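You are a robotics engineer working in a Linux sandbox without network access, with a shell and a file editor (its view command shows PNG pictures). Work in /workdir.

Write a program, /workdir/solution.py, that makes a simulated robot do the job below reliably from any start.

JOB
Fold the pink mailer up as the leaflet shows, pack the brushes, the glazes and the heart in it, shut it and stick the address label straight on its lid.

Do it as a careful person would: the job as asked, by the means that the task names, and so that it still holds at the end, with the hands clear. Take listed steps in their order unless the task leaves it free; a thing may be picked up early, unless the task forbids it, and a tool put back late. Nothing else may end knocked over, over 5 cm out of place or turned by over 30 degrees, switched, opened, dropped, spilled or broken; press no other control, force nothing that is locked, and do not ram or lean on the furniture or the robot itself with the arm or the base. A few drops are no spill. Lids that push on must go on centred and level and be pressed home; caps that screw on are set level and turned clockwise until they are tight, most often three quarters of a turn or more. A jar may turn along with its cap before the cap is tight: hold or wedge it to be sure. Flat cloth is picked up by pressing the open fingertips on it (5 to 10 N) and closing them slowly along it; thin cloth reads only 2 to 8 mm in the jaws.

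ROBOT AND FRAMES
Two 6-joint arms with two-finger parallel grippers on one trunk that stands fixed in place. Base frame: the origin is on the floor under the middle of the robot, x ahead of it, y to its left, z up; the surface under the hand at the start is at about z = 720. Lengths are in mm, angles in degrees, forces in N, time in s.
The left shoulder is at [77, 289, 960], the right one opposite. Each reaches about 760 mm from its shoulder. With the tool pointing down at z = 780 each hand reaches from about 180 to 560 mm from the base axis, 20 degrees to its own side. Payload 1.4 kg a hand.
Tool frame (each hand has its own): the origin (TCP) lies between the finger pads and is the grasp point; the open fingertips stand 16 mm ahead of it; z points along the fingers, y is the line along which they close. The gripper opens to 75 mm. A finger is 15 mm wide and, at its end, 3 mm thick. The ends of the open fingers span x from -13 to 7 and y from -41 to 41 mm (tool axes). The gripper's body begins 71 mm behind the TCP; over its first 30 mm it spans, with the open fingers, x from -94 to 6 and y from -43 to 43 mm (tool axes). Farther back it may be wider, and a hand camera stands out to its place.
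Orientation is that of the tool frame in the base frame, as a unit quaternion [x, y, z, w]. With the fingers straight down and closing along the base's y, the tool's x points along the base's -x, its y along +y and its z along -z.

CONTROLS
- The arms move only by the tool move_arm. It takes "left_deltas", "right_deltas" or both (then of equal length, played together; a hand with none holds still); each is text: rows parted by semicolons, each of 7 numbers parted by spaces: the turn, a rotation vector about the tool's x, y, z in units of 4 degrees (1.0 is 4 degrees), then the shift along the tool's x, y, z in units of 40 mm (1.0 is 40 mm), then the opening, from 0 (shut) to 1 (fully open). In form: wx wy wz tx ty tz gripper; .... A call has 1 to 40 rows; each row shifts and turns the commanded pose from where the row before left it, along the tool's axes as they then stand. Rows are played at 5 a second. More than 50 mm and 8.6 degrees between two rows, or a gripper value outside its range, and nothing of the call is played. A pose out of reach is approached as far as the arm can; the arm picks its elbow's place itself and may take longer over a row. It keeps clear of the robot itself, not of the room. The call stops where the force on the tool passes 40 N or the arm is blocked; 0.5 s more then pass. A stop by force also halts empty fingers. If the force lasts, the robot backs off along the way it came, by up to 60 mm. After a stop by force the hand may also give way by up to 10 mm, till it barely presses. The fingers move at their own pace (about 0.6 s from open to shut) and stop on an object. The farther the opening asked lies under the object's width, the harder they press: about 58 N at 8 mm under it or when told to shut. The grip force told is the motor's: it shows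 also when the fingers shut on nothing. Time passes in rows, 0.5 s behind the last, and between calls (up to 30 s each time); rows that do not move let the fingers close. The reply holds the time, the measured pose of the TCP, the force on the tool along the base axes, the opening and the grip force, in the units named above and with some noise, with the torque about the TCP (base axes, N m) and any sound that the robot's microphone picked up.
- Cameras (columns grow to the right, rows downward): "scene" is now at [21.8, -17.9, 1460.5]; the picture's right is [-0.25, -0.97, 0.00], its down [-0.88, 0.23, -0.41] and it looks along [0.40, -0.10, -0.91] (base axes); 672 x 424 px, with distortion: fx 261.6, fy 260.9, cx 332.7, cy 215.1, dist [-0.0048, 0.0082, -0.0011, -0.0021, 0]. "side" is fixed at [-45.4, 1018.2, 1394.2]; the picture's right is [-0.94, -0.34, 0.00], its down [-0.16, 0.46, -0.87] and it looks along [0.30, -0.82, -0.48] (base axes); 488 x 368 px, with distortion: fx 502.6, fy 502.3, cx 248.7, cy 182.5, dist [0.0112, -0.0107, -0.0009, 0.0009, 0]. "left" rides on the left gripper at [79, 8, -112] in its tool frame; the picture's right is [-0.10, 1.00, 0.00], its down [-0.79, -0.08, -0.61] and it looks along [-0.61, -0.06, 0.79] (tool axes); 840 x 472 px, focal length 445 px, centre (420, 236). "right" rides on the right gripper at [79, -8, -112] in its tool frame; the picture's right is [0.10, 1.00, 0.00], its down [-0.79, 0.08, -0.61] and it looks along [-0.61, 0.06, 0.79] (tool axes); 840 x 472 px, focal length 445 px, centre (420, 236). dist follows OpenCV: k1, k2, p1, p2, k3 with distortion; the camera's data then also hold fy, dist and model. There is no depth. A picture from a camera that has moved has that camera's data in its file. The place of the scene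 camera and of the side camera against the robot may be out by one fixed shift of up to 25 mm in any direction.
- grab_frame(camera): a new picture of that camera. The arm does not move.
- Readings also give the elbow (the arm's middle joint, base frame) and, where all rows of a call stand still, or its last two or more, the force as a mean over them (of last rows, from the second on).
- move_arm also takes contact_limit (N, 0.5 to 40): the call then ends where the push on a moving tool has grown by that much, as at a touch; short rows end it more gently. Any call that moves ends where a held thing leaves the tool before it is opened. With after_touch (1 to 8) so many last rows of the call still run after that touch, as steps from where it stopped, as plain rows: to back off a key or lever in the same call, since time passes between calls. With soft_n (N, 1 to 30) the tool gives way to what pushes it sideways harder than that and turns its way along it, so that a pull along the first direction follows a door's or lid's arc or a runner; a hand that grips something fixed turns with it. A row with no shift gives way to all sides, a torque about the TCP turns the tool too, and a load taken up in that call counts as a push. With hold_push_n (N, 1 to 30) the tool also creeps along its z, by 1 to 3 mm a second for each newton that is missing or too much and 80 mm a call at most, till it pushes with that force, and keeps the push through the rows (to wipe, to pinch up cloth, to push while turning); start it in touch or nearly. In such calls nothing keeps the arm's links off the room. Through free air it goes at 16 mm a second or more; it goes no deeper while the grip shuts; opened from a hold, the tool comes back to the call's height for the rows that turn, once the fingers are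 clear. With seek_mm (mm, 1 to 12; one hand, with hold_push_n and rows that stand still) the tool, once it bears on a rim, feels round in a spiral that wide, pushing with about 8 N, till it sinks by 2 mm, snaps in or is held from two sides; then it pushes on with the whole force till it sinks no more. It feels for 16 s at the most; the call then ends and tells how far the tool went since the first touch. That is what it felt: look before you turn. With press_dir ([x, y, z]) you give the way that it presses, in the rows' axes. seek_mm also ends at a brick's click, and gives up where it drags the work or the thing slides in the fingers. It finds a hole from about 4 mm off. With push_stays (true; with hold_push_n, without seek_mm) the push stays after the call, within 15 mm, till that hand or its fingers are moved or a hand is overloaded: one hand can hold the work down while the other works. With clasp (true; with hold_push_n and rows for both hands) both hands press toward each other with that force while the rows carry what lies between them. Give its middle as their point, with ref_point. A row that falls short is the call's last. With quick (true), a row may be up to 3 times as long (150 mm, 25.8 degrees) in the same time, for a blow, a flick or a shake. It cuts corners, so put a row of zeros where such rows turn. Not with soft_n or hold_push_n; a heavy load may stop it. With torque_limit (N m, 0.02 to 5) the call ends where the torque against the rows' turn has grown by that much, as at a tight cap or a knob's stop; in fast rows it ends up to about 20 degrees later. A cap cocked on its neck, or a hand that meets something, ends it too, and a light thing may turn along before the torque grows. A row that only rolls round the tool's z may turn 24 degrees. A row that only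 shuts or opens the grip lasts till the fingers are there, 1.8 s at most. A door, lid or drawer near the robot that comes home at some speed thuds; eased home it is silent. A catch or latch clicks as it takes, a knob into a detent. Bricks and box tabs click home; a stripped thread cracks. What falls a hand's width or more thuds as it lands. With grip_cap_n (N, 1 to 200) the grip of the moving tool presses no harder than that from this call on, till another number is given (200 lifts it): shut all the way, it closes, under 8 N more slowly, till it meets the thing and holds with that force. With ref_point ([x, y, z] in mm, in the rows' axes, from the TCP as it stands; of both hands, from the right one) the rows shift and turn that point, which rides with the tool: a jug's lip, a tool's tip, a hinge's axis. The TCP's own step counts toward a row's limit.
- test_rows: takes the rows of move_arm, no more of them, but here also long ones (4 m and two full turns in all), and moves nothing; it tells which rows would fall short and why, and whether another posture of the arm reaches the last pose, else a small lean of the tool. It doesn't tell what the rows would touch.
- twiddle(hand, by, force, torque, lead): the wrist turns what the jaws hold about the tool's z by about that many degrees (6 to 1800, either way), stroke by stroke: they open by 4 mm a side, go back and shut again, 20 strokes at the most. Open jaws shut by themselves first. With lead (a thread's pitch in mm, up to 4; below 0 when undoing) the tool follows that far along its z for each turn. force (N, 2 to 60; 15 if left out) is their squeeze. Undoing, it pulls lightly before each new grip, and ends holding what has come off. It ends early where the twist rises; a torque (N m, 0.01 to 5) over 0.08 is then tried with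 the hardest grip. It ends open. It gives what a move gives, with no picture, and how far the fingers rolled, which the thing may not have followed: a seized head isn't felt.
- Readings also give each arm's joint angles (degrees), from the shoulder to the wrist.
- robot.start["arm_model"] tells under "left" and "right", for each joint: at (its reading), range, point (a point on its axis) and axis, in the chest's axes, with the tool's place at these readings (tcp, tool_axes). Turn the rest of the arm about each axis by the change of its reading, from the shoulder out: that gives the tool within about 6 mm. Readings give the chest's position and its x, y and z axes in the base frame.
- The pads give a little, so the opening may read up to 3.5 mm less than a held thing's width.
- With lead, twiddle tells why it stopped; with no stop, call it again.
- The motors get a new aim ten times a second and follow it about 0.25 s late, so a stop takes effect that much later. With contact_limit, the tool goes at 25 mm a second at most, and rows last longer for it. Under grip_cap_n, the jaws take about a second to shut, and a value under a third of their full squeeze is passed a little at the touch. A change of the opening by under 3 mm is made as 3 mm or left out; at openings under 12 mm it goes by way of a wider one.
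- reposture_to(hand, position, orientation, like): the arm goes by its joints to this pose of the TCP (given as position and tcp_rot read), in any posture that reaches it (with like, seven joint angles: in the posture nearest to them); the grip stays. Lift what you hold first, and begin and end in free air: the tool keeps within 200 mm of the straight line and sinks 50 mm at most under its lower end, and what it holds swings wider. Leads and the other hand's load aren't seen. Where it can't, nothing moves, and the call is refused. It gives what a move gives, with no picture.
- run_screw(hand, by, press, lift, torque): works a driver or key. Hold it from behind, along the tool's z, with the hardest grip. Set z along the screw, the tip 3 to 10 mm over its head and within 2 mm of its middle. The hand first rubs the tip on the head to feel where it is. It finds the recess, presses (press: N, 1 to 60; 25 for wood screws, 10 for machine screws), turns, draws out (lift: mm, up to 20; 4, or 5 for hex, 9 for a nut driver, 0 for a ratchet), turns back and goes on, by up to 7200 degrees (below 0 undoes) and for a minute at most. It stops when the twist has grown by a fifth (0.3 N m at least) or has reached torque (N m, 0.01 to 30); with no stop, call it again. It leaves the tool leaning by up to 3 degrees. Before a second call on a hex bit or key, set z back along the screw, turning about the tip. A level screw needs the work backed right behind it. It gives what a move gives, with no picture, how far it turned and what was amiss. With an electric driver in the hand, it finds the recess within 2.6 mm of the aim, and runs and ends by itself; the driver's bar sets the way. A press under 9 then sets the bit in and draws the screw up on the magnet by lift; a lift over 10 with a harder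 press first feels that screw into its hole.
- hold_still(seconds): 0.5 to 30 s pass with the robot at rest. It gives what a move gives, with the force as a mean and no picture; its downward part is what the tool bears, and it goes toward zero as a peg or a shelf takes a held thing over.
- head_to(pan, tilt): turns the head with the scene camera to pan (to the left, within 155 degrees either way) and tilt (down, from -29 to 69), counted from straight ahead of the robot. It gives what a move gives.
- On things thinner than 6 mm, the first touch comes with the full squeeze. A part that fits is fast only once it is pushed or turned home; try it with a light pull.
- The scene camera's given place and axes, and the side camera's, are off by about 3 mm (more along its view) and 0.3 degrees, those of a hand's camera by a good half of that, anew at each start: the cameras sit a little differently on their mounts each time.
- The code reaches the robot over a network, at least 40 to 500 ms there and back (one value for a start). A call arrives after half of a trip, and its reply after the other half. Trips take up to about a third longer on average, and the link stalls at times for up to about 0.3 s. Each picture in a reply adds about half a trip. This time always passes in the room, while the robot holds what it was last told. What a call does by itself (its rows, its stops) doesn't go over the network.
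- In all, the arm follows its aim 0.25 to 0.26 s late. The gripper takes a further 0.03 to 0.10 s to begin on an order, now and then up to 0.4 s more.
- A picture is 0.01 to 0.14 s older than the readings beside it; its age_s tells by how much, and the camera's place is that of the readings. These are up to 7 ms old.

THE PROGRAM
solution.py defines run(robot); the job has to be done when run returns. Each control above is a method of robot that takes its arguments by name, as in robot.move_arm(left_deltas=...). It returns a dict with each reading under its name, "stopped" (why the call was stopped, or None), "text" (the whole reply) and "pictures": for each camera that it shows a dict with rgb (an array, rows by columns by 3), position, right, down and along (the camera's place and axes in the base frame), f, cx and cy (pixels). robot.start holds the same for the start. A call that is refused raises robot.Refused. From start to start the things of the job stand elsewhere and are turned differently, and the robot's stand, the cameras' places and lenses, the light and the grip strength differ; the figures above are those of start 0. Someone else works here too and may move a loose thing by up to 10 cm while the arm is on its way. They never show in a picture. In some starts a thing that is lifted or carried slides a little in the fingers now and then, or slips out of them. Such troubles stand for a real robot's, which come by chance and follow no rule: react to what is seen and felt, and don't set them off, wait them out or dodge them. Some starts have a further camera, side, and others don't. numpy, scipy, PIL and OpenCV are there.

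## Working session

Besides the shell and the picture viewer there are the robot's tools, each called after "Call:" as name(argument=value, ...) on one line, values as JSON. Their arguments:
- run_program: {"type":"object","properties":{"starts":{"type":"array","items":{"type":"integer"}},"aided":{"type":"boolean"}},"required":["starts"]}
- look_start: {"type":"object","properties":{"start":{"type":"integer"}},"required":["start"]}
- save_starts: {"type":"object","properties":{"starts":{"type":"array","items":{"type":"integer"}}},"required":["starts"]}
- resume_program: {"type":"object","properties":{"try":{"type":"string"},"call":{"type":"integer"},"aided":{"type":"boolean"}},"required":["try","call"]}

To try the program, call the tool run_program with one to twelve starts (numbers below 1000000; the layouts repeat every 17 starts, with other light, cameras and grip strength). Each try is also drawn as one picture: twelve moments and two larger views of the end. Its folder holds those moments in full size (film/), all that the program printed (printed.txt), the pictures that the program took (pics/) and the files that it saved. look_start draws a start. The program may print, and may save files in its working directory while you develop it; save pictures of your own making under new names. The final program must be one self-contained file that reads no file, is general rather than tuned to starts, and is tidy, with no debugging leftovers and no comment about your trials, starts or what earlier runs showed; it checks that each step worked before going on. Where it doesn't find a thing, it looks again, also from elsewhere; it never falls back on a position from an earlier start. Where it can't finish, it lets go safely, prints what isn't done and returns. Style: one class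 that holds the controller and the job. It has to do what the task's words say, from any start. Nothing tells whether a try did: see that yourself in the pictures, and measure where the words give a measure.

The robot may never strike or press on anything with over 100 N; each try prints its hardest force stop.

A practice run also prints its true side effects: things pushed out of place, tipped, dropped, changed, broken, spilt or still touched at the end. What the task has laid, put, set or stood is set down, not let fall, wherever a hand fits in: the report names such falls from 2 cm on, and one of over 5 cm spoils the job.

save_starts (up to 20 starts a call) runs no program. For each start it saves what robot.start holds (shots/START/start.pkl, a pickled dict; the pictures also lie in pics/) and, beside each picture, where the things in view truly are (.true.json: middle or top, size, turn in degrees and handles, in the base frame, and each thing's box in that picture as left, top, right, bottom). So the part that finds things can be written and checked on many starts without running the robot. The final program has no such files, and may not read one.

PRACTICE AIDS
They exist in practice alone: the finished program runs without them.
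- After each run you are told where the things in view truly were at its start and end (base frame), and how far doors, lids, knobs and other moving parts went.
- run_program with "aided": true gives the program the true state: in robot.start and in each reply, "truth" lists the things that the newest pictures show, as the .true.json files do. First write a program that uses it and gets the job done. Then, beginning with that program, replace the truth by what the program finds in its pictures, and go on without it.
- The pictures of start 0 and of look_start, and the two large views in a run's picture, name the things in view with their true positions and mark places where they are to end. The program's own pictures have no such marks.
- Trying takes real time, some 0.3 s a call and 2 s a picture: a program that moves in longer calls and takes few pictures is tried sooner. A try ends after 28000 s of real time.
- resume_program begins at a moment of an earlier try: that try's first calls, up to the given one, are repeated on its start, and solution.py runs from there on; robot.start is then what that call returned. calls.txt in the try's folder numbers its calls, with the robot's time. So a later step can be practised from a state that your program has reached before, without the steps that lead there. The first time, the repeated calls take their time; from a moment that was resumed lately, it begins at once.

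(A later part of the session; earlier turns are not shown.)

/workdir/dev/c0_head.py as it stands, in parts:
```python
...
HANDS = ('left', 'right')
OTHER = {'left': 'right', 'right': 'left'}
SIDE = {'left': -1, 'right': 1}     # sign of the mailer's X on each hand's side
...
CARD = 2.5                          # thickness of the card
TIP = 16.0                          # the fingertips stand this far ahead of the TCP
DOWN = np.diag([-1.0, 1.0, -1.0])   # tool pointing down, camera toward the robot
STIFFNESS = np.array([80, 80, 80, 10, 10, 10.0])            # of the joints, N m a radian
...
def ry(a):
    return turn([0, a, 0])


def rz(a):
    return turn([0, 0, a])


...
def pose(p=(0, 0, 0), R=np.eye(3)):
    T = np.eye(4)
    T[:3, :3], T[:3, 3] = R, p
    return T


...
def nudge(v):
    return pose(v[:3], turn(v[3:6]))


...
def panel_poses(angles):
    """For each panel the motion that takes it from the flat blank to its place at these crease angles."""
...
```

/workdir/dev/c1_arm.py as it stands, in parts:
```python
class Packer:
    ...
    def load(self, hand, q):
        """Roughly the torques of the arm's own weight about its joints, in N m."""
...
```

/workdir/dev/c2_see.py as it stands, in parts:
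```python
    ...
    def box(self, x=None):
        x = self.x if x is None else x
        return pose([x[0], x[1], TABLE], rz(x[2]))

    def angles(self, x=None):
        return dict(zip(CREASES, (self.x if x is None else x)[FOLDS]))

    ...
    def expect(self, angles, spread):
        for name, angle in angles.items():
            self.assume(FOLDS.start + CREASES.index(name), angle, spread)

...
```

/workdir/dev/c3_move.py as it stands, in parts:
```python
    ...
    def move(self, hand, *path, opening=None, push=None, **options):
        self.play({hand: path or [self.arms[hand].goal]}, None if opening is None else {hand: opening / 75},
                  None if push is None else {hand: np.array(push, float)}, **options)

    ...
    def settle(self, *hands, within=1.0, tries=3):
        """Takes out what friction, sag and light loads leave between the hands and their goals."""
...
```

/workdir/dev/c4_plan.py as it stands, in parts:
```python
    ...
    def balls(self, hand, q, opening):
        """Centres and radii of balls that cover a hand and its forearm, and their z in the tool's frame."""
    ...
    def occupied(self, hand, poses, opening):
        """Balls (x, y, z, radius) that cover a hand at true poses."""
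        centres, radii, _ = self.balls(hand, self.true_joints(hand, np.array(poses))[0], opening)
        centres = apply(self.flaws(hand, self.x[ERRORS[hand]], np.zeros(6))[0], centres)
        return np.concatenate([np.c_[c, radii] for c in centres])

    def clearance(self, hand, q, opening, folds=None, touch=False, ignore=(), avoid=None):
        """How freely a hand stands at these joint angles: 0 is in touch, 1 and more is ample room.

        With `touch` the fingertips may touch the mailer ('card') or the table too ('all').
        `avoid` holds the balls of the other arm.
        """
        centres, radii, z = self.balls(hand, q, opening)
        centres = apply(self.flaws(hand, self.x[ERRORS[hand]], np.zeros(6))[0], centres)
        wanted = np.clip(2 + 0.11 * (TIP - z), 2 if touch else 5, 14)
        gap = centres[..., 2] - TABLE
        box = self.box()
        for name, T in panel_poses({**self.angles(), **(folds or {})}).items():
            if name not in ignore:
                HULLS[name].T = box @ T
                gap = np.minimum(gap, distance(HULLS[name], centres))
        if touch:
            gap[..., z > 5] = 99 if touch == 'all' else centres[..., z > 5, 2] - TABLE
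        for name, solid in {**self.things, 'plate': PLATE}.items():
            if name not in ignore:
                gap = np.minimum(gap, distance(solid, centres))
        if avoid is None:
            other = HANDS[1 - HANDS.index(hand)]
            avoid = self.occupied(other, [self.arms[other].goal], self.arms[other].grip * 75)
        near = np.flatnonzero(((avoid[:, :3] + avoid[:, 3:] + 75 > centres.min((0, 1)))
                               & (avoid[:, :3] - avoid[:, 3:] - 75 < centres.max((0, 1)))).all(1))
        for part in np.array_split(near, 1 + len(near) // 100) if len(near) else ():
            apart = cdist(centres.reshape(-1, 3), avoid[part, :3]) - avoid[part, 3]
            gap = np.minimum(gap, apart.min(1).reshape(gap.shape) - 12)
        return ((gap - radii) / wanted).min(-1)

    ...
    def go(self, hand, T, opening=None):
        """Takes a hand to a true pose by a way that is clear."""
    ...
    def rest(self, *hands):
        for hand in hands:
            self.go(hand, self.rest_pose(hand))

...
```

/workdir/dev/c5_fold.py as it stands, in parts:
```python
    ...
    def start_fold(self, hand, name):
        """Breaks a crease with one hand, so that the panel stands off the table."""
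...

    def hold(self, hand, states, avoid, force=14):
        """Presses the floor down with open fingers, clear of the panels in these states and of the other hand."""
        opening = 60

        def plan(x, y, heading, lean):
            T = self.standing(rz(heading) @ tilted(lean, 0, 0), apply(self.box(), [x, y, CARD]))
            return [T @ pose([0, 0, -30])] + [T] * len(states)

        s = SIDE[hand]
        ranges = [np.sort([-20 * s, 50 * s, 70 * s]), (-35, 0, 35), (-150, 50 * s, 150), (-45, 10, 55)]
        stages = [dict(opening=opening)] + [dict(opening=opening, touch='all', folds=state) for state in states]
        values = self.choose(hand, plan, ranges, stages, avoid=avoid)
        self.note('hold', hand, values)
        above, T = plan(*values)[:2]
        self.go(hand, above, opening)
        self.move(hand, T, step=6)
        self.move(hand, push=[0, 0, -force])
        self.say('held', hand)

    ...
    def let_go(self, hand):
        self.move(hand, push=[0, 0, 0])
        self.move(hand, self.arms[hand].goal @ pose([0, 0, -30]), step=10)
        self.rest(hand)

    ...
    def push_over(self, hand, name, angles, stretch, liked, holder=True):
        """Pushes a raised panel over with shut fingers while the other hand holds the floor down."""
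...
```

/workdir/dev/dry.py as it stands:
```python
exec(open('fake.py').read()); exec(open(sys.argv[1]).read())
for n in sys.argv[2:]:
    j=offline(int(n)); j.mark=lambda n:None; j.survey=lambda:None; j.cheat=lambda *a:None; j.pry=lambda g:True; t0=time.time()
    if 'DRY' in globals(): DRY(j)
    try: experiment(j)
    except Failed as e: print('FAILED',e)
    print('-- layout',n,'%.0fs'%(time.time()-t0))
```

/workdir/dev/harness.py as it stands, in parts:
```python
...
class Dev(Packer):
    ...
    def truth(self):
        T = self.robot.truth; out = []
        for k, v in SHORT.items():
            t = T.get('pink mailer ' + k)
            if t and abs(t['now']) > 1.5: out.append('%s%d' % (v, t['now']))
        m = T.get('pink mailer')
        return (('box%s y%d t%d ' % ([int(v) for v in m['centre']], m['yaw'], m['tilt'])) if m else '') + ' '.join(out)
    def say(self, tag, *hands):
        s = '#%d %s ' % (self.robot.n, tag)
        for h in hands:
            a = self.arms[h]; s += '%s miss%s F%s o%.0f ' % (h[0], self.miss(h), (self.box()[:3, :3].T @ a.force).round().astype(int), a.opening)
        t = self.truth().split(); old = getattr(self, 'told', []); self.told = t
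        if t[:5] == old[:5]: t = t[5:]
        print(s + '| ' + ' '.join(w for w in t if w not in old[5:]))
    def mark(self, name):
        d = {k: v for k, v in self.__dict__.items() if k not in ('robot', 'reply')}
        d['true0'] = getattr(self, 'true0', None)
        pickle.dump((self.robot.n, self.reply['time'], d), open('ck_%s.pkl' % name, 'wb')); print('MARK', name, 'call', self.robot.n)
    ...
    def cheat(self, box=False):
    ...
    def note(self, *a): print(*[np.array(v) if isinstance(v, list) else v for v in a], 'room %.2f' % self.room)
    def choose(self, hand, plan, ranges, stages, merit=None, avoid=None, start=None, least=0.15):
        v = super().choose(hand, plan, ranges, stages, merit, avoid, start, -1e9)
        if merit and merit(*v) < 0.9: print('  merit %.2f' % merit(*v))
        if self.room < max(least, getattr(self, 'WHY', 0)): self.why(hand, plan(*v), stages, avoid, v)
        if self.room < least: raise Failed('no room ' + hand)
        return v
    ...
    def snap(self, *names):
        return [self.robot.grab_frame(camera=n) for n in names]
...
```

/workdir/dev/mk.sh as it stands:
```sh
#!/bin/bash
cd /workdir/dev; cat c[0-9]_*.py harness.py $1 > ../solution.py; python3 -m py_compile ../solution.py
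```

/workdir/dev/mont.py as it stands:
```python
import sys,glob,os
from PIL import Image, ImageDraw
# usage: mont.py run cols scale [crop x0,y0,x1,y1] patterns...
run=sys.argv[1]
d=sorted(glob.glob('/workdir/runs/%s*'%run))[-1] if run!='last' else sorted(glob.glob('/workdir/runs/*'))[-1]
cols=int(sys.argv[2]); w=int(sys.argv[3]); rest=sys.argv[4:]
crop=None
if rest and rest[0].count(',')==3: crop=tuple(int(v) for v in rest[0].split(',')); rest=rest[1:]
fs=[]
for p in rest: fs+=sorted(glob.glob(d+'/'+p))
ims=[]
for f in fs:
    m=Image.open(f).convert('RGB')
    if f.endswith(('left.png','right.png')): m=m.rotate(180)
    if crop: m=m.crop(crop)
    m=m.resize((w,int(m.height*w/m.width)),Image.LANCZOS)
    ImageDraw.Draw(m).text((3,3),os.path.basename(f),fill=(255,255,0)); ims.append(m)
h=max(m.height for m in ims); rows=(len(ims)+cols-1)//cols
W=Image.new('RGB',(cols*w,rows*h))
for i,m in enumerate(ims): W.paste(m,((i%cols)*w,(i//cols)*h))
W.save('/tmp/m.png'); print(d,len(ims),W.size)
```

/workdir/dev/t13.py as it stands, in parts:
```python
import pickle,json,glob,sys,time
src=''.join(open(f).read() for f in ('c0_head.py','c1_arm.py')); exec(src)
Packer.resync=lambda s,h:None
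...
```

Call:
resume_program(try="012_start8", call=21, aided=true)

```text
start 8: the program ran to its end; ended at 219 s after 74 calls; force stops 0; side effects: none; picture: runs/024_start8/film.png
truly, at the start (base frame, mm): pink mailer middle [375.0, -1.0, 721.0], turned -76.0 degrees; brushes middle [533.0, 399.0, 738.0], turned -58.0 degrees; pink mailer inside top [379.0, 0.0, 723.0], turned -76.0 degrees; glazes middle [471.0, 357.0, 739.0], turned -53.0 degrees; heart middle [419.0, 298.0, 738.0], turned -62.0 degrees; address label middle [413.0, -312.0, 795.0], turned -116.0 degrees; label feeder middle [453.0, -332.0, 757.0], turned -116.0 degrees; pink mailer left inner wall middle [326.0, 192.0, 721.0], turned to 0.0 degrees (shut 90.0, open 0.0); pink mailer left wall top middle [334.0, 159.0, 721.0], turned to -0.0 degrees (shut 90.0, open 0.0); pink mailer left outer wall middle [343.0, 125.0, 721.0], turned to -0.0 degrees (shut 90.0, open 0.0); pink mailer left back ear middle [432.0, 139.0, 721.0], turned to 0.0 degrees (shut 90.0, open 0.0); pink mailer left front ear middle [259.0, 94.0, 721.0], turned to -0.0 degrees (shut 90.0, open 0.0); goods board middle [471.0, 357.0, 725.0], turned -56.0 degrees; pink mailer right inner wall middle [425.0, -194.0, 721.0], turned to 0.0 degrees (shut 90.0, open 0.0); pink mailer right front ear middle [319.0, -140.0, 721.0], turned to -0.0 degrees (shut 90.0, open 0.0); pink mailer left lid wing middle [523.0, 151.0, 721.0], turned to 0.0 degrees (shut 90.0, open 0.0)
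truly, at the end (base frame, mm): pink mailer middle [373.0, -3.0, 721.0], turned -76.0 degrees; brushes middle [533.0, 399.0, 738.0], turned -58.0 degrees; pink mailer inside top [377.0, -2.0, 723.0], turned -76.0 degrees; glazes middle [471.0, 357.0, 739.0], turned -53.0 degrees; heart middle [419.0, 298.0, 738.0], turned -62.0 degrees; address label middle [413.0, -312.0, 795.0], turned -116.0 degrees; label feeder middle [453.0, -332.0, 757.0], turned -116.0 degrees; goods board middle [471.0, 357.0, 725.0], turned -56.0 degrees; pink mailer left inner wall middle [324.0, 190.0, 722.0], turned to -0.0 degrees (shut 90.0, open 0.0); pink mailer right inner wall middle [423.0, -196.0, 722.0], turned to -0.0 degrees (shut 90.0, open 0.0); pink mailer left wall top middle [332.0, 157.0, 722.0], turned to 0.0 degrees (shut 90.0, open 0.0); pink mailer right front ear middle [317.0, -142.0, 722.0], turned to 0.0 degrees (shut 90.0, open 0.0); pink mailer right wall top middle [414.0, -162.0, 722.0], turned to -0.0 degrees (shut 90.0, open 0.0); pink mailer left outer wall middle [341.0, 123.0, 722.0], turned to 0.0 degrees (shut 90.0, open 0.0); pink mailer right outer wall middle [405.0, -129.0, 722.0], turned to 0.0 degrees (shut 90.0, open 0.0); pink mailer left back ear middle [437.0, 107.0, 747.0], turned to 99.6 degrees (shut 90.0, open 0.0)
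truly, parts that move: pink mailer left inner wall turns from 90 (shut) to 0 (open) degrees: 0 at the start, 0 to 0 on the way, -0 at the end; pink mailer left wall top turns from 90 (shut) to 0 (open) degrees: -0 at the start, -0 to -0 on the way, 0 at the end; pink mailer left outer wall turns from 90 (shut) to 0 (open) degrees: -0 at the start, -0 to -0 on the way, 0 at the end; pink mailer left back ear turns from 90 (shut) to 0 (open) degrees: 0 at the start, 0 to 172 on the way, 99.6 at the end; pink mailer left front ear turns from 90 (shut) to 0 (open) degrees: -0 at the start, -0 to -0 on the way, 0 at the end; pink mailer right inner wall turns from 90 (shut) to 0 (open) degrees: 0 at the start, 0 to 0 on the way, -0 at the end; pink mailer right front ear turns from 90 (shut) to 0 (open) degrees: -0 at the start, -0 to -0 on the way, 0 at the end; pink mailer left lid wing turns from 90 (shut) to 0 (open) degrees: 0 at the start, 0 to 0.1 on the way, 0.1 at the end
pry left left back ear [ 84.7 -22.6  -0.   43.4] room 1.47
#29 down l miss[1.6 2.4 1.1] F[ 0 -1  4] o62 | box[375, -1, 721] y-76 t0
#30 swept l miss[ 2.9 -1.1  1.2] F[-4  0  5] o62 | box[376, -6, 722] y-76 t0
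#32 shut l miss[-2.1 -3.8 -1.8] F[-4 -1 18] o61 | 
#33 rolled l miss[ 0.8 -2.2 -5.9] F[-3  0 15] o50 | box[376, -8, 722] y-76 t0 lbe45
#35 back l miss[-1.7 -2.3 -3.2] F[ 1  0 -2] o75 | lbe17
#36 off l miss[ 0.5 -0.  -2.2] F[ 1  1 -1] o75 | 
pry right right back ear [-84.7  19.2   0.   44. ] room 2.43
#45 down r miss[-1.1  2.2  1.4] F[0 1 7] o62 | 
#46 swept r miss[-0.5  2.   1.5] F[ 3 -4  5] o62 | box[375, -5, 722] y-75 t0
#48 shut r miss[ 1.8  0.8 -0.2] F[ 0 -1 18] o60 | 
#49 rolled r miss[ 0.2  1.1 -4.1] F[ 0  2 16] o50 | box[375, -4, 722] y-75 t0 rbe46
#51 back r miss[-0.1 -1.3 -4.1] F[0 1 0] o75 | box[373, -3, 722] y-76 t0 rbe16
#52 off r miss[-0.5  0.9 -3.5] F[ 0 -1 -1] o75 | 
MARK ears15 call 54
push left left back ear [  0.3  13.3 -12.1   9.1 -34.3  18.5 -11.4] room 1.03
hold right [54.1 -0.2 -0.2 10.4] room 2.98
#57 held r miss[-1.2 -1.2 -0.4] F[-1 -2 21] o60 | box[373, -3, 721] y-76 t0
#59 near l miss[ 0.1 -0.5  0.8] F[ 0 -2  1] o0 | 
#60 17 l miss[-2.8  0.7  0.4] F[-6 -2  3] o0 | lbe15
#61 35 l miss[-7.7  1.2 -2.1] F[-3  3  0] o0 | lbe22
#62 60 l miss[-4.2  2.  -0.3] F[-2  0 -1] o0 | lbe54
#63 90 l miss[-1.4  1.4 -0.9] F[-1  2 -1] o0 | lbe88
#64 120 l miss[-0.8 -0.  -0.4] F[-3 -2  0] o0 | lbe120
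#65 150 l miss[-1.3  0.2 -0.9] F[-2 -1  0] o0 | lbe152
#66 175 l miss[-3.3  0.2  2.3] F[-3 -2  7] o0 | lbe172
#68 pressed l miss[-3.4 -0.8  0.9] F[-3 -1 11] o0 | 
#69 off l miss[-0.8 -1.8 -2.5] F[ 0 -1  0] o0 | lbe100
box[373, -3, 722] y-76 t0 lbe99 rbe16
push right right back ear [ 0.5  5.3 26.1 -5.7 39.3  0.3 14. ] room 1.06
hold left [-50.7  -3.5 -39.   23.1] room 3.07
#77 held l miss[-2.7 -4.4 -2.5] F[ 1  0 19] o60 | lbe99
#80 near r miss[-0.2  0.2  0.1] F[0 1 1] o0 | 
#81 16 r miss[-1.2  0.3  0.8] F[ 4  5 -1] o0 | 
#82 35 r miss[ 4.8  1.3 -1.7] F[ 3  4 -1] o0 | rbe25
#83 60 r miss[ 4.4  1.1 -0.5] F[2 5 0] o0 | rbe52
#84 90 r miss[ 2.6 -0.9 -5.7] F[ 1 -4 -1] o0 | rbe82
#85 120 r miss[ 1.4  0.9 -2.5] F[ 2 -3  0] o0 | rbe118
#86 150 r miss[ 2.2  1.4 -0.4] F[1 0 1] o0 | rbe149
#87 175 r miss[2.3 0.7 3. ] F[ 1 -5  2] o0 | rbe172
#89 pressed r miss[2.5 0.2 2.2] F[ 2 -3  9] o0 | 
#90 off r miss[ 0.2  2.7 -1.3] F[ 1 -2 -1] o0 | rbe100
box[373, -3, 721] y-76 t0 lbe99 rbe99
MARK ears90 call 95
```

```bash
cd /workdir/dev; cat >> c5_fold.py <<'EOF'

    def pinch_plan(self, name, states, spot, heading, ignore=(), slip=0, opening=44):
        """The fingers take a panel by its faces and lead it through these states.

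        `spot` and `heading` are the ranges of the fingertips' place and direction in the flat blank.
        The panel may turn between the pads by up to `slip`.
        """
        frames = [self.box() @ panel_poses({**self.angles(), **state})[name] for state in states]

        def plan(u, v, angle, flip, turned):
            poses = []
            for frame, part in zip(frames, np.linspace(0, 1, len(frames))):
                R = rz(angle + part * turned) @ ry(90) @ rz(90 if flip > 0 else -90)
                poses.append(frame @ pose([u, v, CARD / 2], R) @ pose([-1.5, 0, -TIP]))
            return [poses[0] @ pose([0, 0, -45]), *poses]

        ranges = [*spot, heading, (-1, 0, 1), np.sort([0, 0, slip])]
        stages = [dict(opening=opening, folds=states[0])] + [
            dict(opening=CARD if k else opening, touch='card', folds=state, ignore=[name, *ignore])
            for k, state in enumerate(states)]
        return plan, ranges, stages

    def pinch(self, hand, above, T, opening=44):
        """Takes a panel between the fingers. Returns whether it is there."""
        self.go(hand, above, opening)
        self.move(hand, T, step=8)
        self.settle(hand, tries=1)
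        self.move(hand, opening=0)
        self.say('pinched', hand)
        return self.arms[hand].opening > 0.6

    def unpinch(self, hand):
        self.move(hand, opening=24, push=[0, 0, 0])
        self.move(hand, self.arms[hand].goal @ pose([0, 0, -45]), step=10)

    def swing(self, hand, name, angles, spot, heading, ignore=(), holder=True):
        """Bends a standing panel round by its faces, and back to where it will rest."""
        states = [{name: angle} for angle in angles]
        plan, ranges, stages = self.pinch_plan(name, states, spot, heading, ignore)
        values = self.choose(hand, plan, ranges, stages)
        self.note('swing', hand, name, values)
        above, *path = plan(*values)
        if holder:
            self.hold(OTHER[hand], states[::2], self.occupied(hand, [above, *path], 44))
        self.pinch(hand, above, path[0])
        for state, T in zip(states[1:], path[1:]):
            self.move(hand, T, step=8, swing=6)
            self.say('%d' % state[name], hand)
        self.unpinch(hand)
        self.expect(states[-1], 5)
        self.say('off', hand)
EOF
python3 - <<'EOF'
import numpy as np,cv2
t=lambda v: cv2.Rodrigues(np.radians(np.array(v,float)))[0]
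print((t([0,90,0])@t([0,0,90])).round(2)); print((t([0,90,0])@t([0,0,0])).round(2))
EOF
```

```text
[[ 0. -0.  1.]
 [ 1.  0.  0.]
 [-0.  1.  0.]]
[[ 0.  0.  1.]
 [ 0.  1.  0.]
 [-1.  0.  0.]]
```

```bash
cd /workdir/dev; cat > e14.py <<'EOF'
CK='/workdir/runs/024_start8/ck_ears90.pkl'
def experiment(j):
    j.WHY=0.4
    j.start_fold('right','front'); j.rest('right'); j.snap('scene'); j.cheat(True)
    j.push_over('right','front',(j.angles()['front'],30,50,70,90,110,125,140),[(20,-121.9),(70,-121.9)],[(-10,25),(-15,0)])
    j.expect({'front':77},5); j.rest('right'); j.let_go('left'); j.snap('scene'); j.cheat(True); print(j.truth())
    j.mark('front77')
    for h in HANDS:
        s=SIDE[h]; n=h+' front ear'
        j.swing(h,n,(0,50,100,130,155,88),[np.sort([s*125,s*131,s*140]),(-98,-94,-90)],(45,90,135))
        j.rest(h); j.let_go(OTHER[h]); j.snap('scene'); j.cheat(True); print(j.truth())
        j.mark(h+'_ear')
    for h in HANDS:
        j.start_fold(h,h+' inner'); j.rest(h); j.snap('scene'); j.cheat(True)
    print(j.truth()); j.mark('inner15')
def DRY(j): j.expect({'left back ear':99,'right back ear':99},1)
EOF
timeout 500 python3 dry.py e14.py 8
```

```text
pry right front [-54.4 -18.4   0.1  42.6] room 1.05
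  merit 0.54
push right front [  0.8 -77.7  39.9  10.3  18.    0.3 -20.3] room 0.54
hold left [ -53.5   29.6 -116.7   43.6] room 1.07
box[375, -1, 721] y-76 t0 
  why left [-129.4  -93.9   56.4   -0.3    0. ] room -1.26 0: lim-4 [ 16   6 172 -26  66 122] c-1.3 plate; 1: lim-10 [ 22  28 168 -46  69 128] c-1.3 plate; 5: lim1 [50 73 47 87 99  4]
FAILED no room left
-- layout 8 11s
```

```bash
cd /workdir/dev; python3 - <<'EOF'
s=open('c5_fold.py').read()
a=s.index("    def pinch_plan(")
s=s[:a]+'''    def pinch_plan(self, name, states, spot, heading, ignore=(), slip=0):
        """The fingers take a panel by its faces and lead it through these states.

        `spot` and `heading` are the ranges of the fingertips' place and direction in the flat blank.
        The open fingers may come down askew, and the panel may turn between the pads by up to `slip`.
        """
        frames = [self.box() @ panel_poses({**self.angles(), **state})[name] for state in ({}, *states)]

        def plan(u, v, angle, flip, turned, askew, tipped):
            poses = []
            for frame, part in zip(frames, np.r_[0, np.linspace(0, 1, len(states))]):
                R = rz(angle + part * turned) @ ry(90) @ rz(90 if flip > 0 else -90)
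                poses.append(frame @ pose([u, v, CARD / 2], R) @ nudge([0, 0, 0, tipped, 0, askew] * np.array(not poses))
                             @ pose([-1.5, 0, -TIP]))
            return [poses[0] @ pose([0, 0, -45]), *poses]

        ranges = [*spot, heading, (-1, 0, 1), np.sort([0, 0, slip]), (-40, 0, 40), (-20, 0, 20)]
        stages = [dict(opening=PINCH)] * 2 + [
            dict(opening=CARD, touch='card', folds=state, ignore=[name, *ignore]) for state in states]
        return plan, ranges, stages

    def pinch(self, hand, above, T, first):
        """Takes a panel between the fingers. Returns whether it is there."""
        self.go(hand, above, PINCH)
        self.move(hand, T, step=8)
        self.move(hand, first, opening=10, ramp=True, step=4, swing=6)
        self.settle(hand, tries=1)
        self.move(hand, opening=0)
        self.say('pinched', hand)
        return self.arms[hand].opening > 0.6

    def unpinch(self, hand):
        self.move(hand, opening=24, push=[0, 0, 0])
        self.move(hand, self.arms[hand].goal @ pose([0, 0, -45]), step=10)

    def swing(self, hand, name, states, spot, heading, ignore=(), holder=True):
        """Bends a standing panel round by its faces, and back to where it will rest."""
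        plan, ranges, stages = self.pinch_plan(name, states, spot, heading, ignore)
        values = self.choose(hand, plan, ranges, stages)
        self.note('swing', hand, name, values)
        path = plan(*values)
        if holder:
            self.hold(OTHER[hand], states[::2], self.occupied(hand, path, PINCH))
        self.pinch(hand, *path[:3])
        for state, T in zip(states[1:], path[3:]):
            self.move(hand, T, step=8, swing=6)
            self.say('%d' % state[name], hand)
        self.unpinch(hand)
        self.expect({name: states[-1][name]}, 5)
        self.say('off', hand)
'''
open('c5_fold.py','w').write(s)
s=open('c0_head.py').read()
s=s.replace("DOWN = np","PINCH = 56.0                        # the opening with which the fingers come down over a standing panel\nDOWN = np")
open('c0_head.py','w').write(s)
s=open('e14.py').read()
s=s.replace("j.swing(h,n,(0,50,100,130,155,88),[np.sort([s*125,s*131,s*140]),(-98,-94,-90)],(45,90,135))",
"j.swing(h,n,[{n:a,'front':86} for a in (35,70,100,130,155,88)],[np.sort([s*125,s*131,s*140]),(-98,-94,-90)],(45,90,135),['front'])")
open('e14.py','w').write(s)
EOF
timeout 500 python3 dry.py e14.py 8
```

```text
pry right front [-54.4 -18.4   0.1  42.6] room 1.05
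  merit 0.54
push right front [  0.8 -77.7  39.9  10.3  18.    0.3 -20.3] room 0.54
hold left [ -53.5   29.6 -116.7   43.6] room 1.07
box[375, -1, 721] y-76 t0 
swing left left front ear [-131.1  -94.    71.1   -0.     0.    21.    -3.3] room 1.04
  why right [ 70.   16.1 120.7  52.6] room 0.01 0: lim4 [  15   59   77   62   39 -114] c0.6 right back ear; 1: c0.0 right back ear; 2: c0.0 right back ear; 3: c0.0 right back ear
FAILED no room right
-- layout 8 14s
```

```bash
cd /workdir/dev; python3 - <<'EOF'
s=open('c5_fold.py').read()
s=s.replace("def hold(self, hand, states, avoid, force=14):","def hold(self, hand, states, avoid, force=14, span=(-20, 50, 70)):")
s=s.replace("ranges = [np.sort([-20 * s, 50 * s, 70 * s]), (-35, 0, 35)","ranges = [np.sort(np.multiply(span, s)), (-35, 0, 35)")
s=s.replace("self.occupied(hand, path, PINCH))","self.occupied(hand, path, PINCH), span=(0, 90, 160))")
open('c5_fold.py','w').write(s)
EOF
timeout 500 python3 dry.py e14.py 8
```

```text
pry right front [-54.4 -18.4   0.1  42.6] room 1.05
  merit 0.54
push right front [  0.8 -77.7  39.9  10.3  18.    0.3 -20.3] room 0.54
hold left [ -53.5   29.6 -116.7   43.6] room 1.07
box[375, -1, 721] y-76 t0 
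swing left left front ear [-131.1  -94.    71.1   -0.     0.    21.    -3.3] room 1.04
hold right [139.7  -2.4   0.   -3. ] room 1.08
box[375, -1, 721] y-76 t0 
swing right right front ear [131.2 -94.   93.5   0.    0.   -2.    0.9] room 3.07
hold left [-113.1    0.9    2.3    0.6] room 1.49
box[375, -1, 721] y-76 t0 
pry left left inner [ 2.4  6.6 -0.3 42.6] room 1.04
pry right right inner [-15.   -5.    0.   41.2] room 1.04
box[375, -1, 721] y-76 t0 
-- layout 8 20s
```

```bash
cd /workdir/dev; ./mk.sh e14.py
```

```text
(no output)
```

Call:
resume_program(try="024_start8", call=95, aided=true)

```text
start 8: the program ran to its end; ended at 330 s after 49 calls; force stops 0; side effects: kit box left front ear is still touched; kit box right side is still touched; kit box right inner is still touched; picture: runs/025_start8/film.png
truly, at the start (base frame, mm): pink mailer middle [375.0, -1.0, 721.0], turned -76.0 degrees; brushes middle [533.0, 399.0, 738.0], turned -58.0 degrees; pink mailer inside top [379.0, 0.0, 723.0], turned -76.0 degrees; glazes middle [471.0, 357.0, 739.0], turned -53.0 degrees; heart middle [419.0, 298.0, 738.0], turned -62.0 degrees; address label middle [413.0, -312.0, 795.0], turned -116.0 degrees; label feeder middle [453.0, -332.0, 757.0], turned -116.0 degrees; pink mailer left inner wall middle [326.0, 192.0, 721.0], turned to 0.0 degrees (shut 90.0, open 0.0); pink mailer left wall top middle [334.0, 159.0, 721.0], turned to -0.0 degrees (shut 90.0, open 0.0); pink mailer left outer wall middle [343.0, 125.0, 721.0], turned to -0.0 degrees (shut 90.0, open 0.0); pink mailer left back ear middle [432.0, 139.0, 721.0], turned to 0.0 degrees (shut 90.0, open 0.0); pink mailer left front ear middle [259.0, 94.0,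 721.0], turned to -0.0 degrees (shut 90.0, open 0.0); goods board middle [471.0, 357.0, 725.0], turned -56.0 degrees; pink mailer right inner wall middle [425.0, -194.0, 721.0], turned to 0.0 degrees (shut 90.0, open 0.0); pink mailer right front ear middle [319.0, -140.0, 721.0], turned to -0.0 degrees (shut 90.0, open 0.0); pink mailer left lid wing middle [523.0, 151.0, 721.0], turned to 0.0 degrees (shut 90.0, open 0.0)
truly, at the end (base frame, mm): pink mailer middle [379.0, 0.0, 721.0], turned -75.0 degrees; brushes middle [533.0, 399.0, 738.0], turned -58.0 degrees; pink mailer inside top [382.0, 1.0, 723.0], turned -75.0 degrees; glazes middle [471.0, 357.0, 739.0], turned -53.0 degrees; heart middle [419.0, 298.0, 738.0], turned -62.0 degrees; address label middle [413.0, -312.0, 795.0], turned -116.0 degrees; pink mailer right outer wall middle [413.0, -126.0, 721.0], turned to -0.0 degrees (shut 90.0, open 0.0); pink mailer left front ear middle [316.0, 61.0, 753.0], turned to 138.0 degrees (shut 90.0, open 0.0); pink mailer right wall top middle [422.0, -159.0, 721.0], turned to -0.1 degrees (shut 90.0, open 0.0); pink mailer right inner wall middle [431.0, -192.0, 721.0], turned to 0.1 degrees (shut 90.0, open 0.0); pink mailer right front ear middle [351.0, -133.0, 752.0], turned to -1.0 degrees (shut 90.0, open 0.0); pink mailer front wall middle [319.0, -16.0, 753.0], turned to 84.7 degrees (shut 90.0, open 0.0); pink mailer left outer wall middle [344.0, 125.0, 722.0], turned to 0.0 degrees (shut 90.0, open 0.0); pink mailer right back ear middle [488.0, -64.0, 747.0], turned to 99.5 degrees (shut 90.0, open 0.0); pink mailer left wall top middle [335.0, 159.0, 722.0], turned to -0.0 degrees (shut 90.0, open 0.0); pink mailer left back ear middle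 [441.0, 111.0, 747.0], turned to 99.6 degrees (shut 90.0, open 0.0)
truly, parts that move: pink mailer left inner wall turns from 90 (shut) to 0 (open) degrees: 0 at the start, 0 to 0 on the way, -0 at the end; pink mailer left wall top turns from 90 (shut) to 0 (open) degrees: -0 at the start, -0 to -0 on the way, -0 at the end; pink mailer left outer wall turns from 90 (shut) to 0 (open) degrees: -0 at the start, -0 to -0 on the way, 0 at the end; pink mailer left back ear turns from 90 (shut) to 0 (open) degrees: 0 at the start, 0 to 172 on the way, 99.6 at the end; pink mailer left front ear turns from 90 (shut) to 0 (open) degrees: -0 at the start, -8.8 to 138 on the way, 138 at the end; pink mailer right inner wall turns from 90 (shut) to 0 (open) degrees: 0 at the start, 0 to 0.1 on the way, 0.1 at the end; pink mailer right front ear turns from 90 (shut) to 0 (open) degrees: -0 at the start, -8.8 to -0 on the way, -1 at the end; pink mailer left lid wing turns from 90 (shut) to 0 (open) degrees: 0 at the start, 0 to 0.1 on the way, 0.1 at the end
pry right front [-49.4 -19.5   0.1  39.4] room 1.04
#100 down r miss[ 1.2 -0.6  1.5] F[ 1 -1  8] o70 | box[373, -3, 722] y-76 t0 rbe99
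#101 swept r miss[1.4 2.5 1.8] F[ 1 -3  6] o70 | box[379, 1, 721] y-75 t0
#103 shut r miss[ 3.5 -4.1  0.2] F[ 1 -4 19] o64 | box[379, 1, 722] y-75 t0
#104 rolled r miss[ 1.8  4.  -2.6] F[ 2 -4 19] o62 | box[379, 1, 721] y-75 t0 F42
#106 back r miss[ 0.1 -0.   0.5] F[ 1  3 -2] o74 | box[378, 0, 722] y-75 t0 F16
#107 off r miss[0.1 1.9 2.1] F[0 0 0] o74 | 
  merit 0.54
push right front [  0.8 100.7  11.5   4.5  31.8   0.4   9.7] room 0.54
hold left [ -50.1   25.1 -114.1   45.5] room 1.10
#112 held l miss[-4.7 -0.3 -2.7] F[ 0  0 20] o60 | box[378, 0, 721] y-75 t0
#115 near r miss[ 1.  -1.4 -0.9] F[1 0 1] o0 | F14
#116 16 r miss[ 1.2 -6.4 -1.2] F[ 1 -9  4] o0 | F12
#117 30 r miss[ 2.6 -7.6 -3.1] F[ 2 -6  0] o0 | F19
#118 50 r miss[  3.3 -10.7  -4.2] F[ 1 -5 -2] o0 | F35
#119 70 r miss[  4.4 -20.9  -6.4] F[ 3 -9  1] o0 | box[379, 0, 721] y-75 t0 F46
#120 90 r miss[ 3.4 -7.1  3.2] F[ 2 -3  1] o0 | F83
#121 110 r miss[ 2.   2.  -0.1] F[ 2 -5  1] o0 | F112
#122 125 r miss[ 2.9  1.9 -1.7] F[ 1 -5  2] o0 | F128
#123 140 r miss[ 2.5 -3.2  1.4] F[ 2 -7  5] o0 | F136 lfe-3 rfe-3
#125 pressed r miss[ 3.6 -0.6 -0.2] F[ 1 -7  6] o0 | F139 lfe-8 rfe-8
#126 off r miss[-1.8  6.5  1.5] F[ 0  1 -1] o0 | F78
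box[379, 0, 721] y-75 t0 F78 lbe99 rbe99
MARK front77 call 131
swing left left front ear [-130.8  -94.    70.9   -0.     0.    26.1   -3.4] room 1.09
hold right [142.8  -0.1   3.   -2.7] room 1.13
#134 held r miss[1.5 2.7 0.7] F[ 1  0 17] o60 | box[379, 0, 722] y-75 t0
#139 pinched l miss[-0.3 -0.6 -0.4] F[-1 -1  1] o2 | box[378, 0, 723] y-75 t1 F85 lfe35
#140 70 l miss[-0.1 -1.  -0.2] F[ 0 -2  0] o2 | lfe69
#141 100 l miss[-0.6 -0.7 -1.2] F[-1 -2  0] o2 | box[379, 0, 722] y-75 t0 lfe99
#142 130 l miss[-0.3 -0.  -2.2] F[-4 -4 -1] o2 | lfe128
  !143 None ['left hand out of reach, approached as far as the arm can: row 3 (row 3: the arm would meet the other arm; short by 4.0 mm and 5.0 degrees)']
FAILED an arm was stopped: out of reach [('experiment', 1134), ('swing', 1032), ('move', 619), ('play', 616), ('drive', 595), ('send', 1058), ('send', 602)] room 1.1270863341699726
box[379, 0, 722] y-75 t0 F84 lfe138 lbe99 rbe99
```

```bash
cd /workdir/dev; ls ../runs/025_start8/pics | tail -4; ls ../runs/025_start8/film | tail -4; python3 mont.py 025 2 700 'pics/*scene.png' ; cat > t20.py <<'EOF'
exec(open('fake.py').read())
n,t,d=pickle.load(open('/workdir/runs/025_start8/ck_front77.pkl','rb')); j=Dev.__new__(Dev); j.__dict__.update(d)
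L=pickle.load(open('/workdir/runs/025_start8/logq.pkl','rb'))
last={}
for r in L: last[r[0]]=r
for key,name in ((6,'read'),(5,'cmd')):
    B={h:j.balls(h,last[h][key][None],2 if h=='left' else 60) for h in HANDS}
    D=cdist(B['left'][0][0],B['right'][0][0])-B['left'][1][:,None]-B['right'][1][None]
    i,k=np.unravel_index(D.argmin(),D.shape); print(name,D.min(),i,k,D.shape,B['left'][0][0][i],B['right'][0][0][k],B['left'][2][i],B['right'][2][k],last['left'][key],last['right'][key])
EOF
python3 t20.py
```

```text
164_scene.json
164_scene.png
178_scene.json
178_scene.png
08_245s.png
09_278s.png
10_303s.png
11_330s.png
/workdir/runs/025_start8 4 (1400, 882)
read 53.66097526536126 124 123 (152, 152) [407.1 -30.4 804.2] [412.1 -89.5 798. ] -62.0 -58.0 [40.  58.  71.5 65.9 89.  17.9] [21.4 56.6 78.5 50.5 88.4 16.9]
cmd 51.19119509540356 145 146 (152, 152) [435.9 -16.5 909.7] [ 478.2 -134.   933.8] -200.0 -200.0 [40.1 58.1 71.1 65.7 89.1 16.5] [21.7 60.9 80.6 44.4 89.4 17.1]
```

View /tmp/m.png

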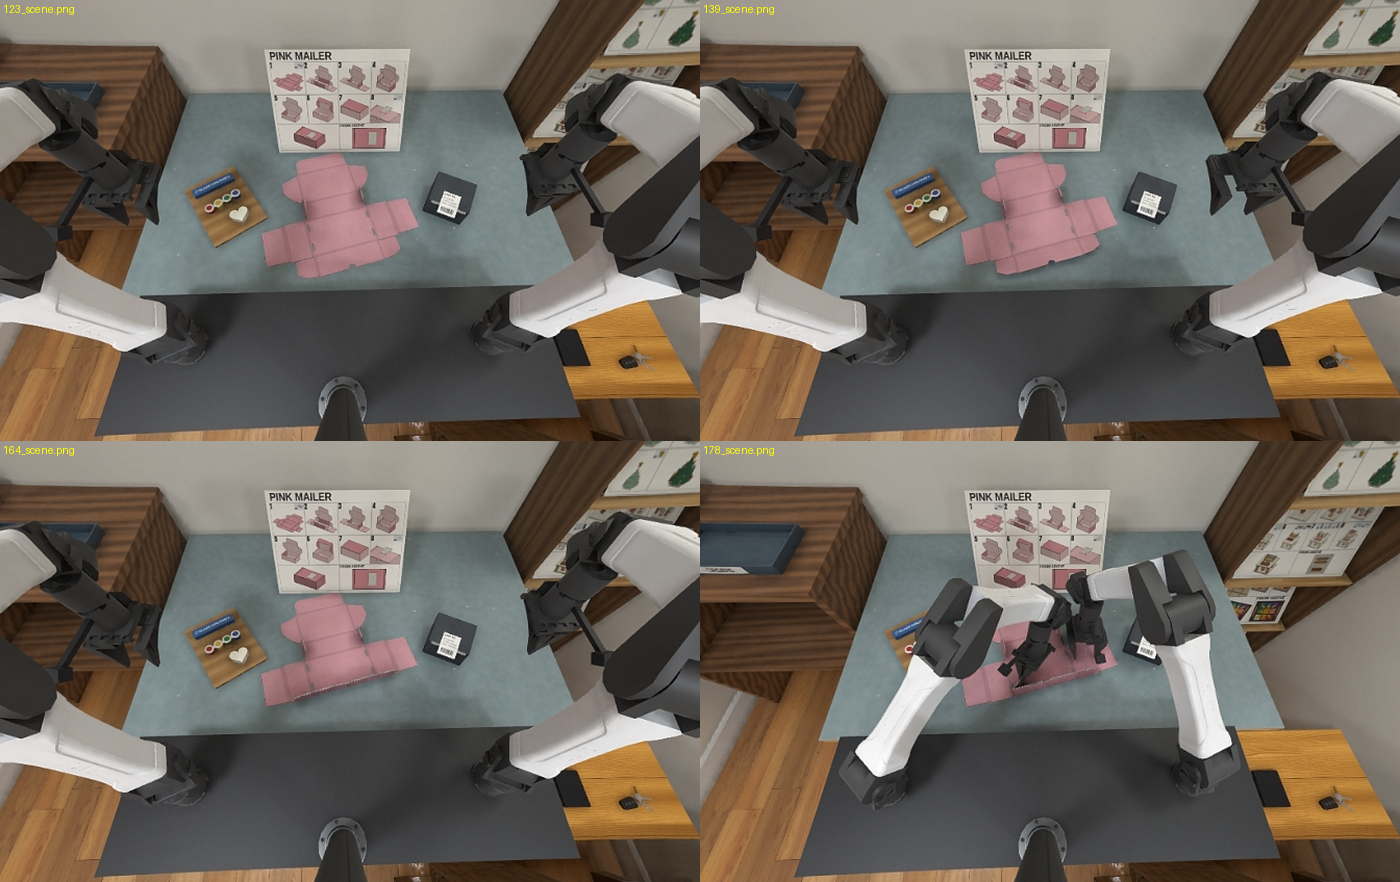

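```bash
cd /workdir/dev; sed -i 's/apart.min(1).reshape(gap.shape) - 12)/apart.min(1).reshape(gap.shape) - 28)/; s/avoid\[:, 3:\] + 75/avoid[:, 3:] + 95/; s/avoid\[:, 3:\] - 75/avoid[:, 3:] - 95/' c4_plan.py
cat > e15.py <<'EOF'
CK='/workdir/runs/025_start8/ck_front77.pkl'
def experiment(j):
    j.WHY=0.4
    for h in HANDS:
        s=SIDE[h]; n=h+' front ear'
        j.swing(h,n,[{n:a,'front':86} for a in (35,70,100,130,158,88)],[np.sort([s*125,s*131,s*140]),(-98,-94,-90)],(45,90,135),['front'])
        j.rest(h); j.let_go(OTHER[h]); j.snap('scene'); j.cheat(True); print(j.truth())
    j.mark('ears')
    for h in HANDS:
        j.start_fold(h,h+' inner'); j.rest(h); j.snap('scene'); j.cheat(True)
    print(j.truth()); j.mark('inner15')
def DRY(j): j.expect({'left back ear':99,'right back ear':99,'front':78},1)
EOF
timeout 500 python3 dry.py e15.py 8; ./mk.sh e15.py
```

```text
swing left left front ear [-131.1  -94.2   76.9   -0.     0.    24.7   -2.2] room 1.10
hold right [144.5  -3.6   6.5   0.4] room 1.12
box[375, -1, 721] y-76 t0 
swing right right front ear [130.9 -94.   92.2   0.    0.   -2.2   0.4] room 2.99
hold left [-130.2   -0.2  -91.    36.9] room 2.59
box[375, -1, 721] y-76 t0 
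pry left left inner [ 5.9  5.7 -0.1 42.9] room 1.05
pry right right inner [-13.8  -7.5   0.1  42.6] room 1.04
box[375, -1, 721] y-76 t0 
-- layout 8 9s
```

Call:
resume_program(try="025_start8", call=131, aided=true)

```text
start 8: the program ran to its end; ended at 454 s after 69 calls; force stops 0; side effects: none; picture: runs/026_start8/film.png
truly, at the start (base frame, mm): pink mailer middle [375.0, -1.0, 721.0], turned -76.0 degrees; brushes middle [533.0, 399.0, 738.0], turned -58.0 degrees; pink mailer inside top [379.0, 0.0, 723.0], turned -76.0 degrees; glazes middle [471.0, 357.0, 739.0], turned -53.0 degrees; heart middle [419.0, 298.0, 738.0], turned -62.0 degrees; address label middle [413.0, -312.0, 795.0], turned -116.0 degrees; label feeder middle [453.0, -332.0, 757.0], turned -116.0 degrees; pink mailer left inner wall middle [326.0, 192.0, 721.0], turned to 0.0 degrees (shut 90.0, open 0.0); pink mailer left wall top middle [334.0, 159.0, 721.0], turned to -0.0 degrees (shut 90.0, open 0.0); pink mailer left outer wall middle [343.0, 125.0, 721.0], turned to -0.0 degrees (shut 90.0, open 0.0); pink mailer left back ear middle [432.0, 139.0, 721.0], turned to 0.0 degrees (shut 90.0, open 0.0); pink mailer left front ear middle [259.0, 94.0, 721.0], turned to -0.0 degrees (shut 90.0, open 0.0); goods board middle [471.0, 357.0, 725.0], turned -56.0 degrees; pink mailer right inner wall middle [425.0, -194.0, 721.0], turned to 0.0 degrees (shut 90.0, open 0.0); pink mailer right front ear middle [319.0, -140.0, 721.0], turned to -0.0 degrees (shut 90.0, open 0.0); pink mailer left lid wing middle [523.0, 151.0, 721.0], turned to 0.0 degrees (shut 90.0, open 0.0)
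truly, at the end (base frame, mm): pink mailer middle [379.0, -6.0, 722.0], turned -74.0 degrees; brushes middle [533.0, 399.0, 738.0], turned -58.0 degrees; pink mailer inside top [382.0, -5.0, 723.0], turned -74.0 degrees; glazes middle [471.0, 357.0, 739.0], turned -53.0 degrees; heart middle [419.0, 298.0, 738.0], turned -62.0 degrees; address label middle [413.0, -312.0, 795.0], turned -116.0 degrees; label feeder middle [453.0, -332.0, 757.0], turned -116.0 degrees; goods board middle [471.0, 357.0, 725.0], turned -56.0 degrees; pink mailer left inner wall middle [325.0, 184.0, 730.0], turned to 16.5 degrees (shut 90.0, open 0.0); pink mailer right inner wall middle [432.0, -197.0, 729.0], turned to 15.2 degrees (shut 90.0, open 0.0); pink mailer left wall top middle [334.0, 153.0, 722.0], turned to -0.6 degrees (shut 90.0, open 0.0); pink mailer right wall top middle [423.0, -165.0, 722.0], turned to -0.6 degrees (shut 90.0, open 0.0); pink mailer right front ear middle [367.0, -112.0, 756.0], turned to 80.9 degrees (shut 90.0, open 0.0); pink mailer left outer wall middle [344.0, 119.0, 722.0], turned to 0.1 degrees (shut 90.0, open 0.0); pink mailer right outer wall middle [414.0, -132.0, 722.0], turned to 0.1 degrees (shut 90.0, open 0.0); pink mailer left front ear middle [314.0, 79.0, 756.0], turned to 80.7 degrees (shut 90.0, open 0.0)
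truly, parts that move: pink mailer left inner wall turns from 90 (shut) to 0 (open) degrees: 0 at the start, 0 to 43 on the way, 16.5 at the end; pink mailer left wall top turns from 90 (shut) to 0 (open) degrees: -0 at the start, -0.6 to 1.5 on the way, -0.6 at the end; pink mailer left outer wall turns from 90 (shut) to 0 (open) degrees: -0 at the start, -0 to 0.7 on the way, 0.1 at the end; pink mailer left back ear turns from 90 (shut) to 0 (open) degrees: 0 at the start, 0 to 99.6 on the way, 99.4 at the end; pink mailer left front ear turns from 90 (shut) to 0 (open) degrees: -0 at the start, -8.8 to 156.9 on the way, 80.7 at the end; pink mailer right inner wall turns from 90 (shut) to 0 (open) degrees: 0 at the start, 0 to 42.7 on the way, 15.2 at the end; pink mailer right front ear turns from 90 (shut) to 0 (open) degrees: -0 at the start, -8.8 to 157.3 on the way, 80.9 at the end; pink mailer left lid wing turns from 90 (shut) to 0 (open) degrees: 0 at the start, 0 to 0.7 on the way, 0.7 at the end
130.8  -94.    70.9   -0.     0.    26.1   -3.4] room 1.09
hold right [160.  -14.1  -0.9  -8. ] room 0.91
#134 held r miss[1.8 3.3 0.9] F[ 1 -2 16] o60 | 
#139 pinched l miss[-0.3 -0.8 -0.1] F[-2 -1  1] o2 | box[378, 0, 723] y-75 t1 F83 lfe35 lbe99
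#140 70 l miss[-0.4 -0.9  0.1] F[-3 -2  0] o2 | F85 lfe69
#141 100 l miss[ 0.5 -0.5  0.5] F[ 2  1 -1] o2 | lfe99
#142 130 l miss[ 0.6 -1.1 -1.7] F[-3 -4 -1] o2 | box[378, 0, 722] y-75 t0 lfe129
#143 158 l miss[ 1.1 -1.6 -2.5] F[-3 -2 -1] o2 | box[379, 0, 722] y-75 t0 F84 lfe156
#144 88 l miss[ 0.3 -0.2 -1.1] F[2 0 0] o2 | F85 lfe88
#146 off l miss[2.2 1.7 0.7] F[ 2  2 -1] o24 | box[379, 0, 721] y-75 t0 F78 lfe80
box[379, 0, 722] y-75 t0 F78 lfe80 lbe99 rbe99
swing right right front ear [131.3 -94.1  90.3   0.    0.   -1.9  -0. ] room 3.20
hold left [-125.7   -1.3  -89.4   38.8] room 2.70
#154 held l miss[-3.9 -0.4 -1.2] F[-1 -1 17] o60 | box[379, -1, 721] y-75 t0
#159 pinched r miss[-0.1 -1.6  1.7] F[ 1 -1  0] o2 | box[379, -1, 723] y-75 t1 F85 rfe35
#160 70 r miss[-0.1 -2.9  0.4] F[ 1 -4  1] o2 | box[379, -1, 722] y-75 t0 rfe69
#161 100 r miss[ 0.8 -2.6 -0.9] F[ 0 -1  0] o2 | rfe99
#162 130 r miss[ 1.9 -2.3 -1.3] F[-2  2 -1] o2 | box[379, -1, 721] y-75 t0 rfe129
#163 158 r miss[ 3.  -1.9 -1.7] F[-2  1  0] o2 | rfe157
#164 88 r miss[ 0.8 -2.2  0.2] F[ 0 -2  0] o2 | box[379, -1, 722] y-75 t0 rfe88
#166 off r miss[ 0.6  2.1 -1. ] F[ 0 -1 -1] o24 | F79 rfe81
box[379, -2, 722] y-75 t0 F79 lfe80 lbe99 rfe81 rbe99
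MARK ears call 171
pry left left inner [ 3.6  6.3 -0.1 42.8] room 1.11
#177 down l miss[0.9 1.6 1.3] F[0 0 5] o68 | box[379, -2, 722] y-75 t0
#178 swept l miss[-0.3  0.1  1.4] F[-2 -1  5] o68 | box[380, -7, 722] y-74 t0
#180 shut l miss[-1.9  0.6 -0. ] F[ 0  0 16] o64 | box[379, -5, 722] y-75 t0
#181 rolled l miss[ 2.1  0.6 -4.7] F[-1 -1 14] o57 | box[380, -7, 722] y-74 t0 li43
#183 back l miss[-1.4 -0.6 -1.2] F[ 1  2 -1] o75 | box[378, -6, 722] y-74 t0 li16
#184 off l miss[ 0.6  0.2 -0. ] F[ 0  0 -1] o75 | 
pry right right inner [-12.3  -4.    0.2  41.9] room 1.06
#191 down r miss[0.4 0.8 2.6] F[-1  0  6] o68 | rfe80
#192 swept r miss[5.4 0.9 2.6] F[ 4 -1  6] o68 | box[378, -4, 722] y-74 t0
#194 shut r miss[2.9 0.9 1.4] F[ 0 -2 19] o62 | box[379, -6, 722] y-74 t0
#195 rolled r miss[-2.3  1.1 -2.1] F[ 1 -3 16] o57 | ri42
#197 back r miss[ 0.3  0.1 -0.5] F[0 3 0] o75 | ri15
#198 off r miss[ 0.6  1.3 -1.8] F[-1 -1 -2] o75 | 
box[379, -6, 722] y-74 t0 F79 lfe80 lbe99 rfe80 rbe99 li16 ri15
MARK inner15 call 200
```

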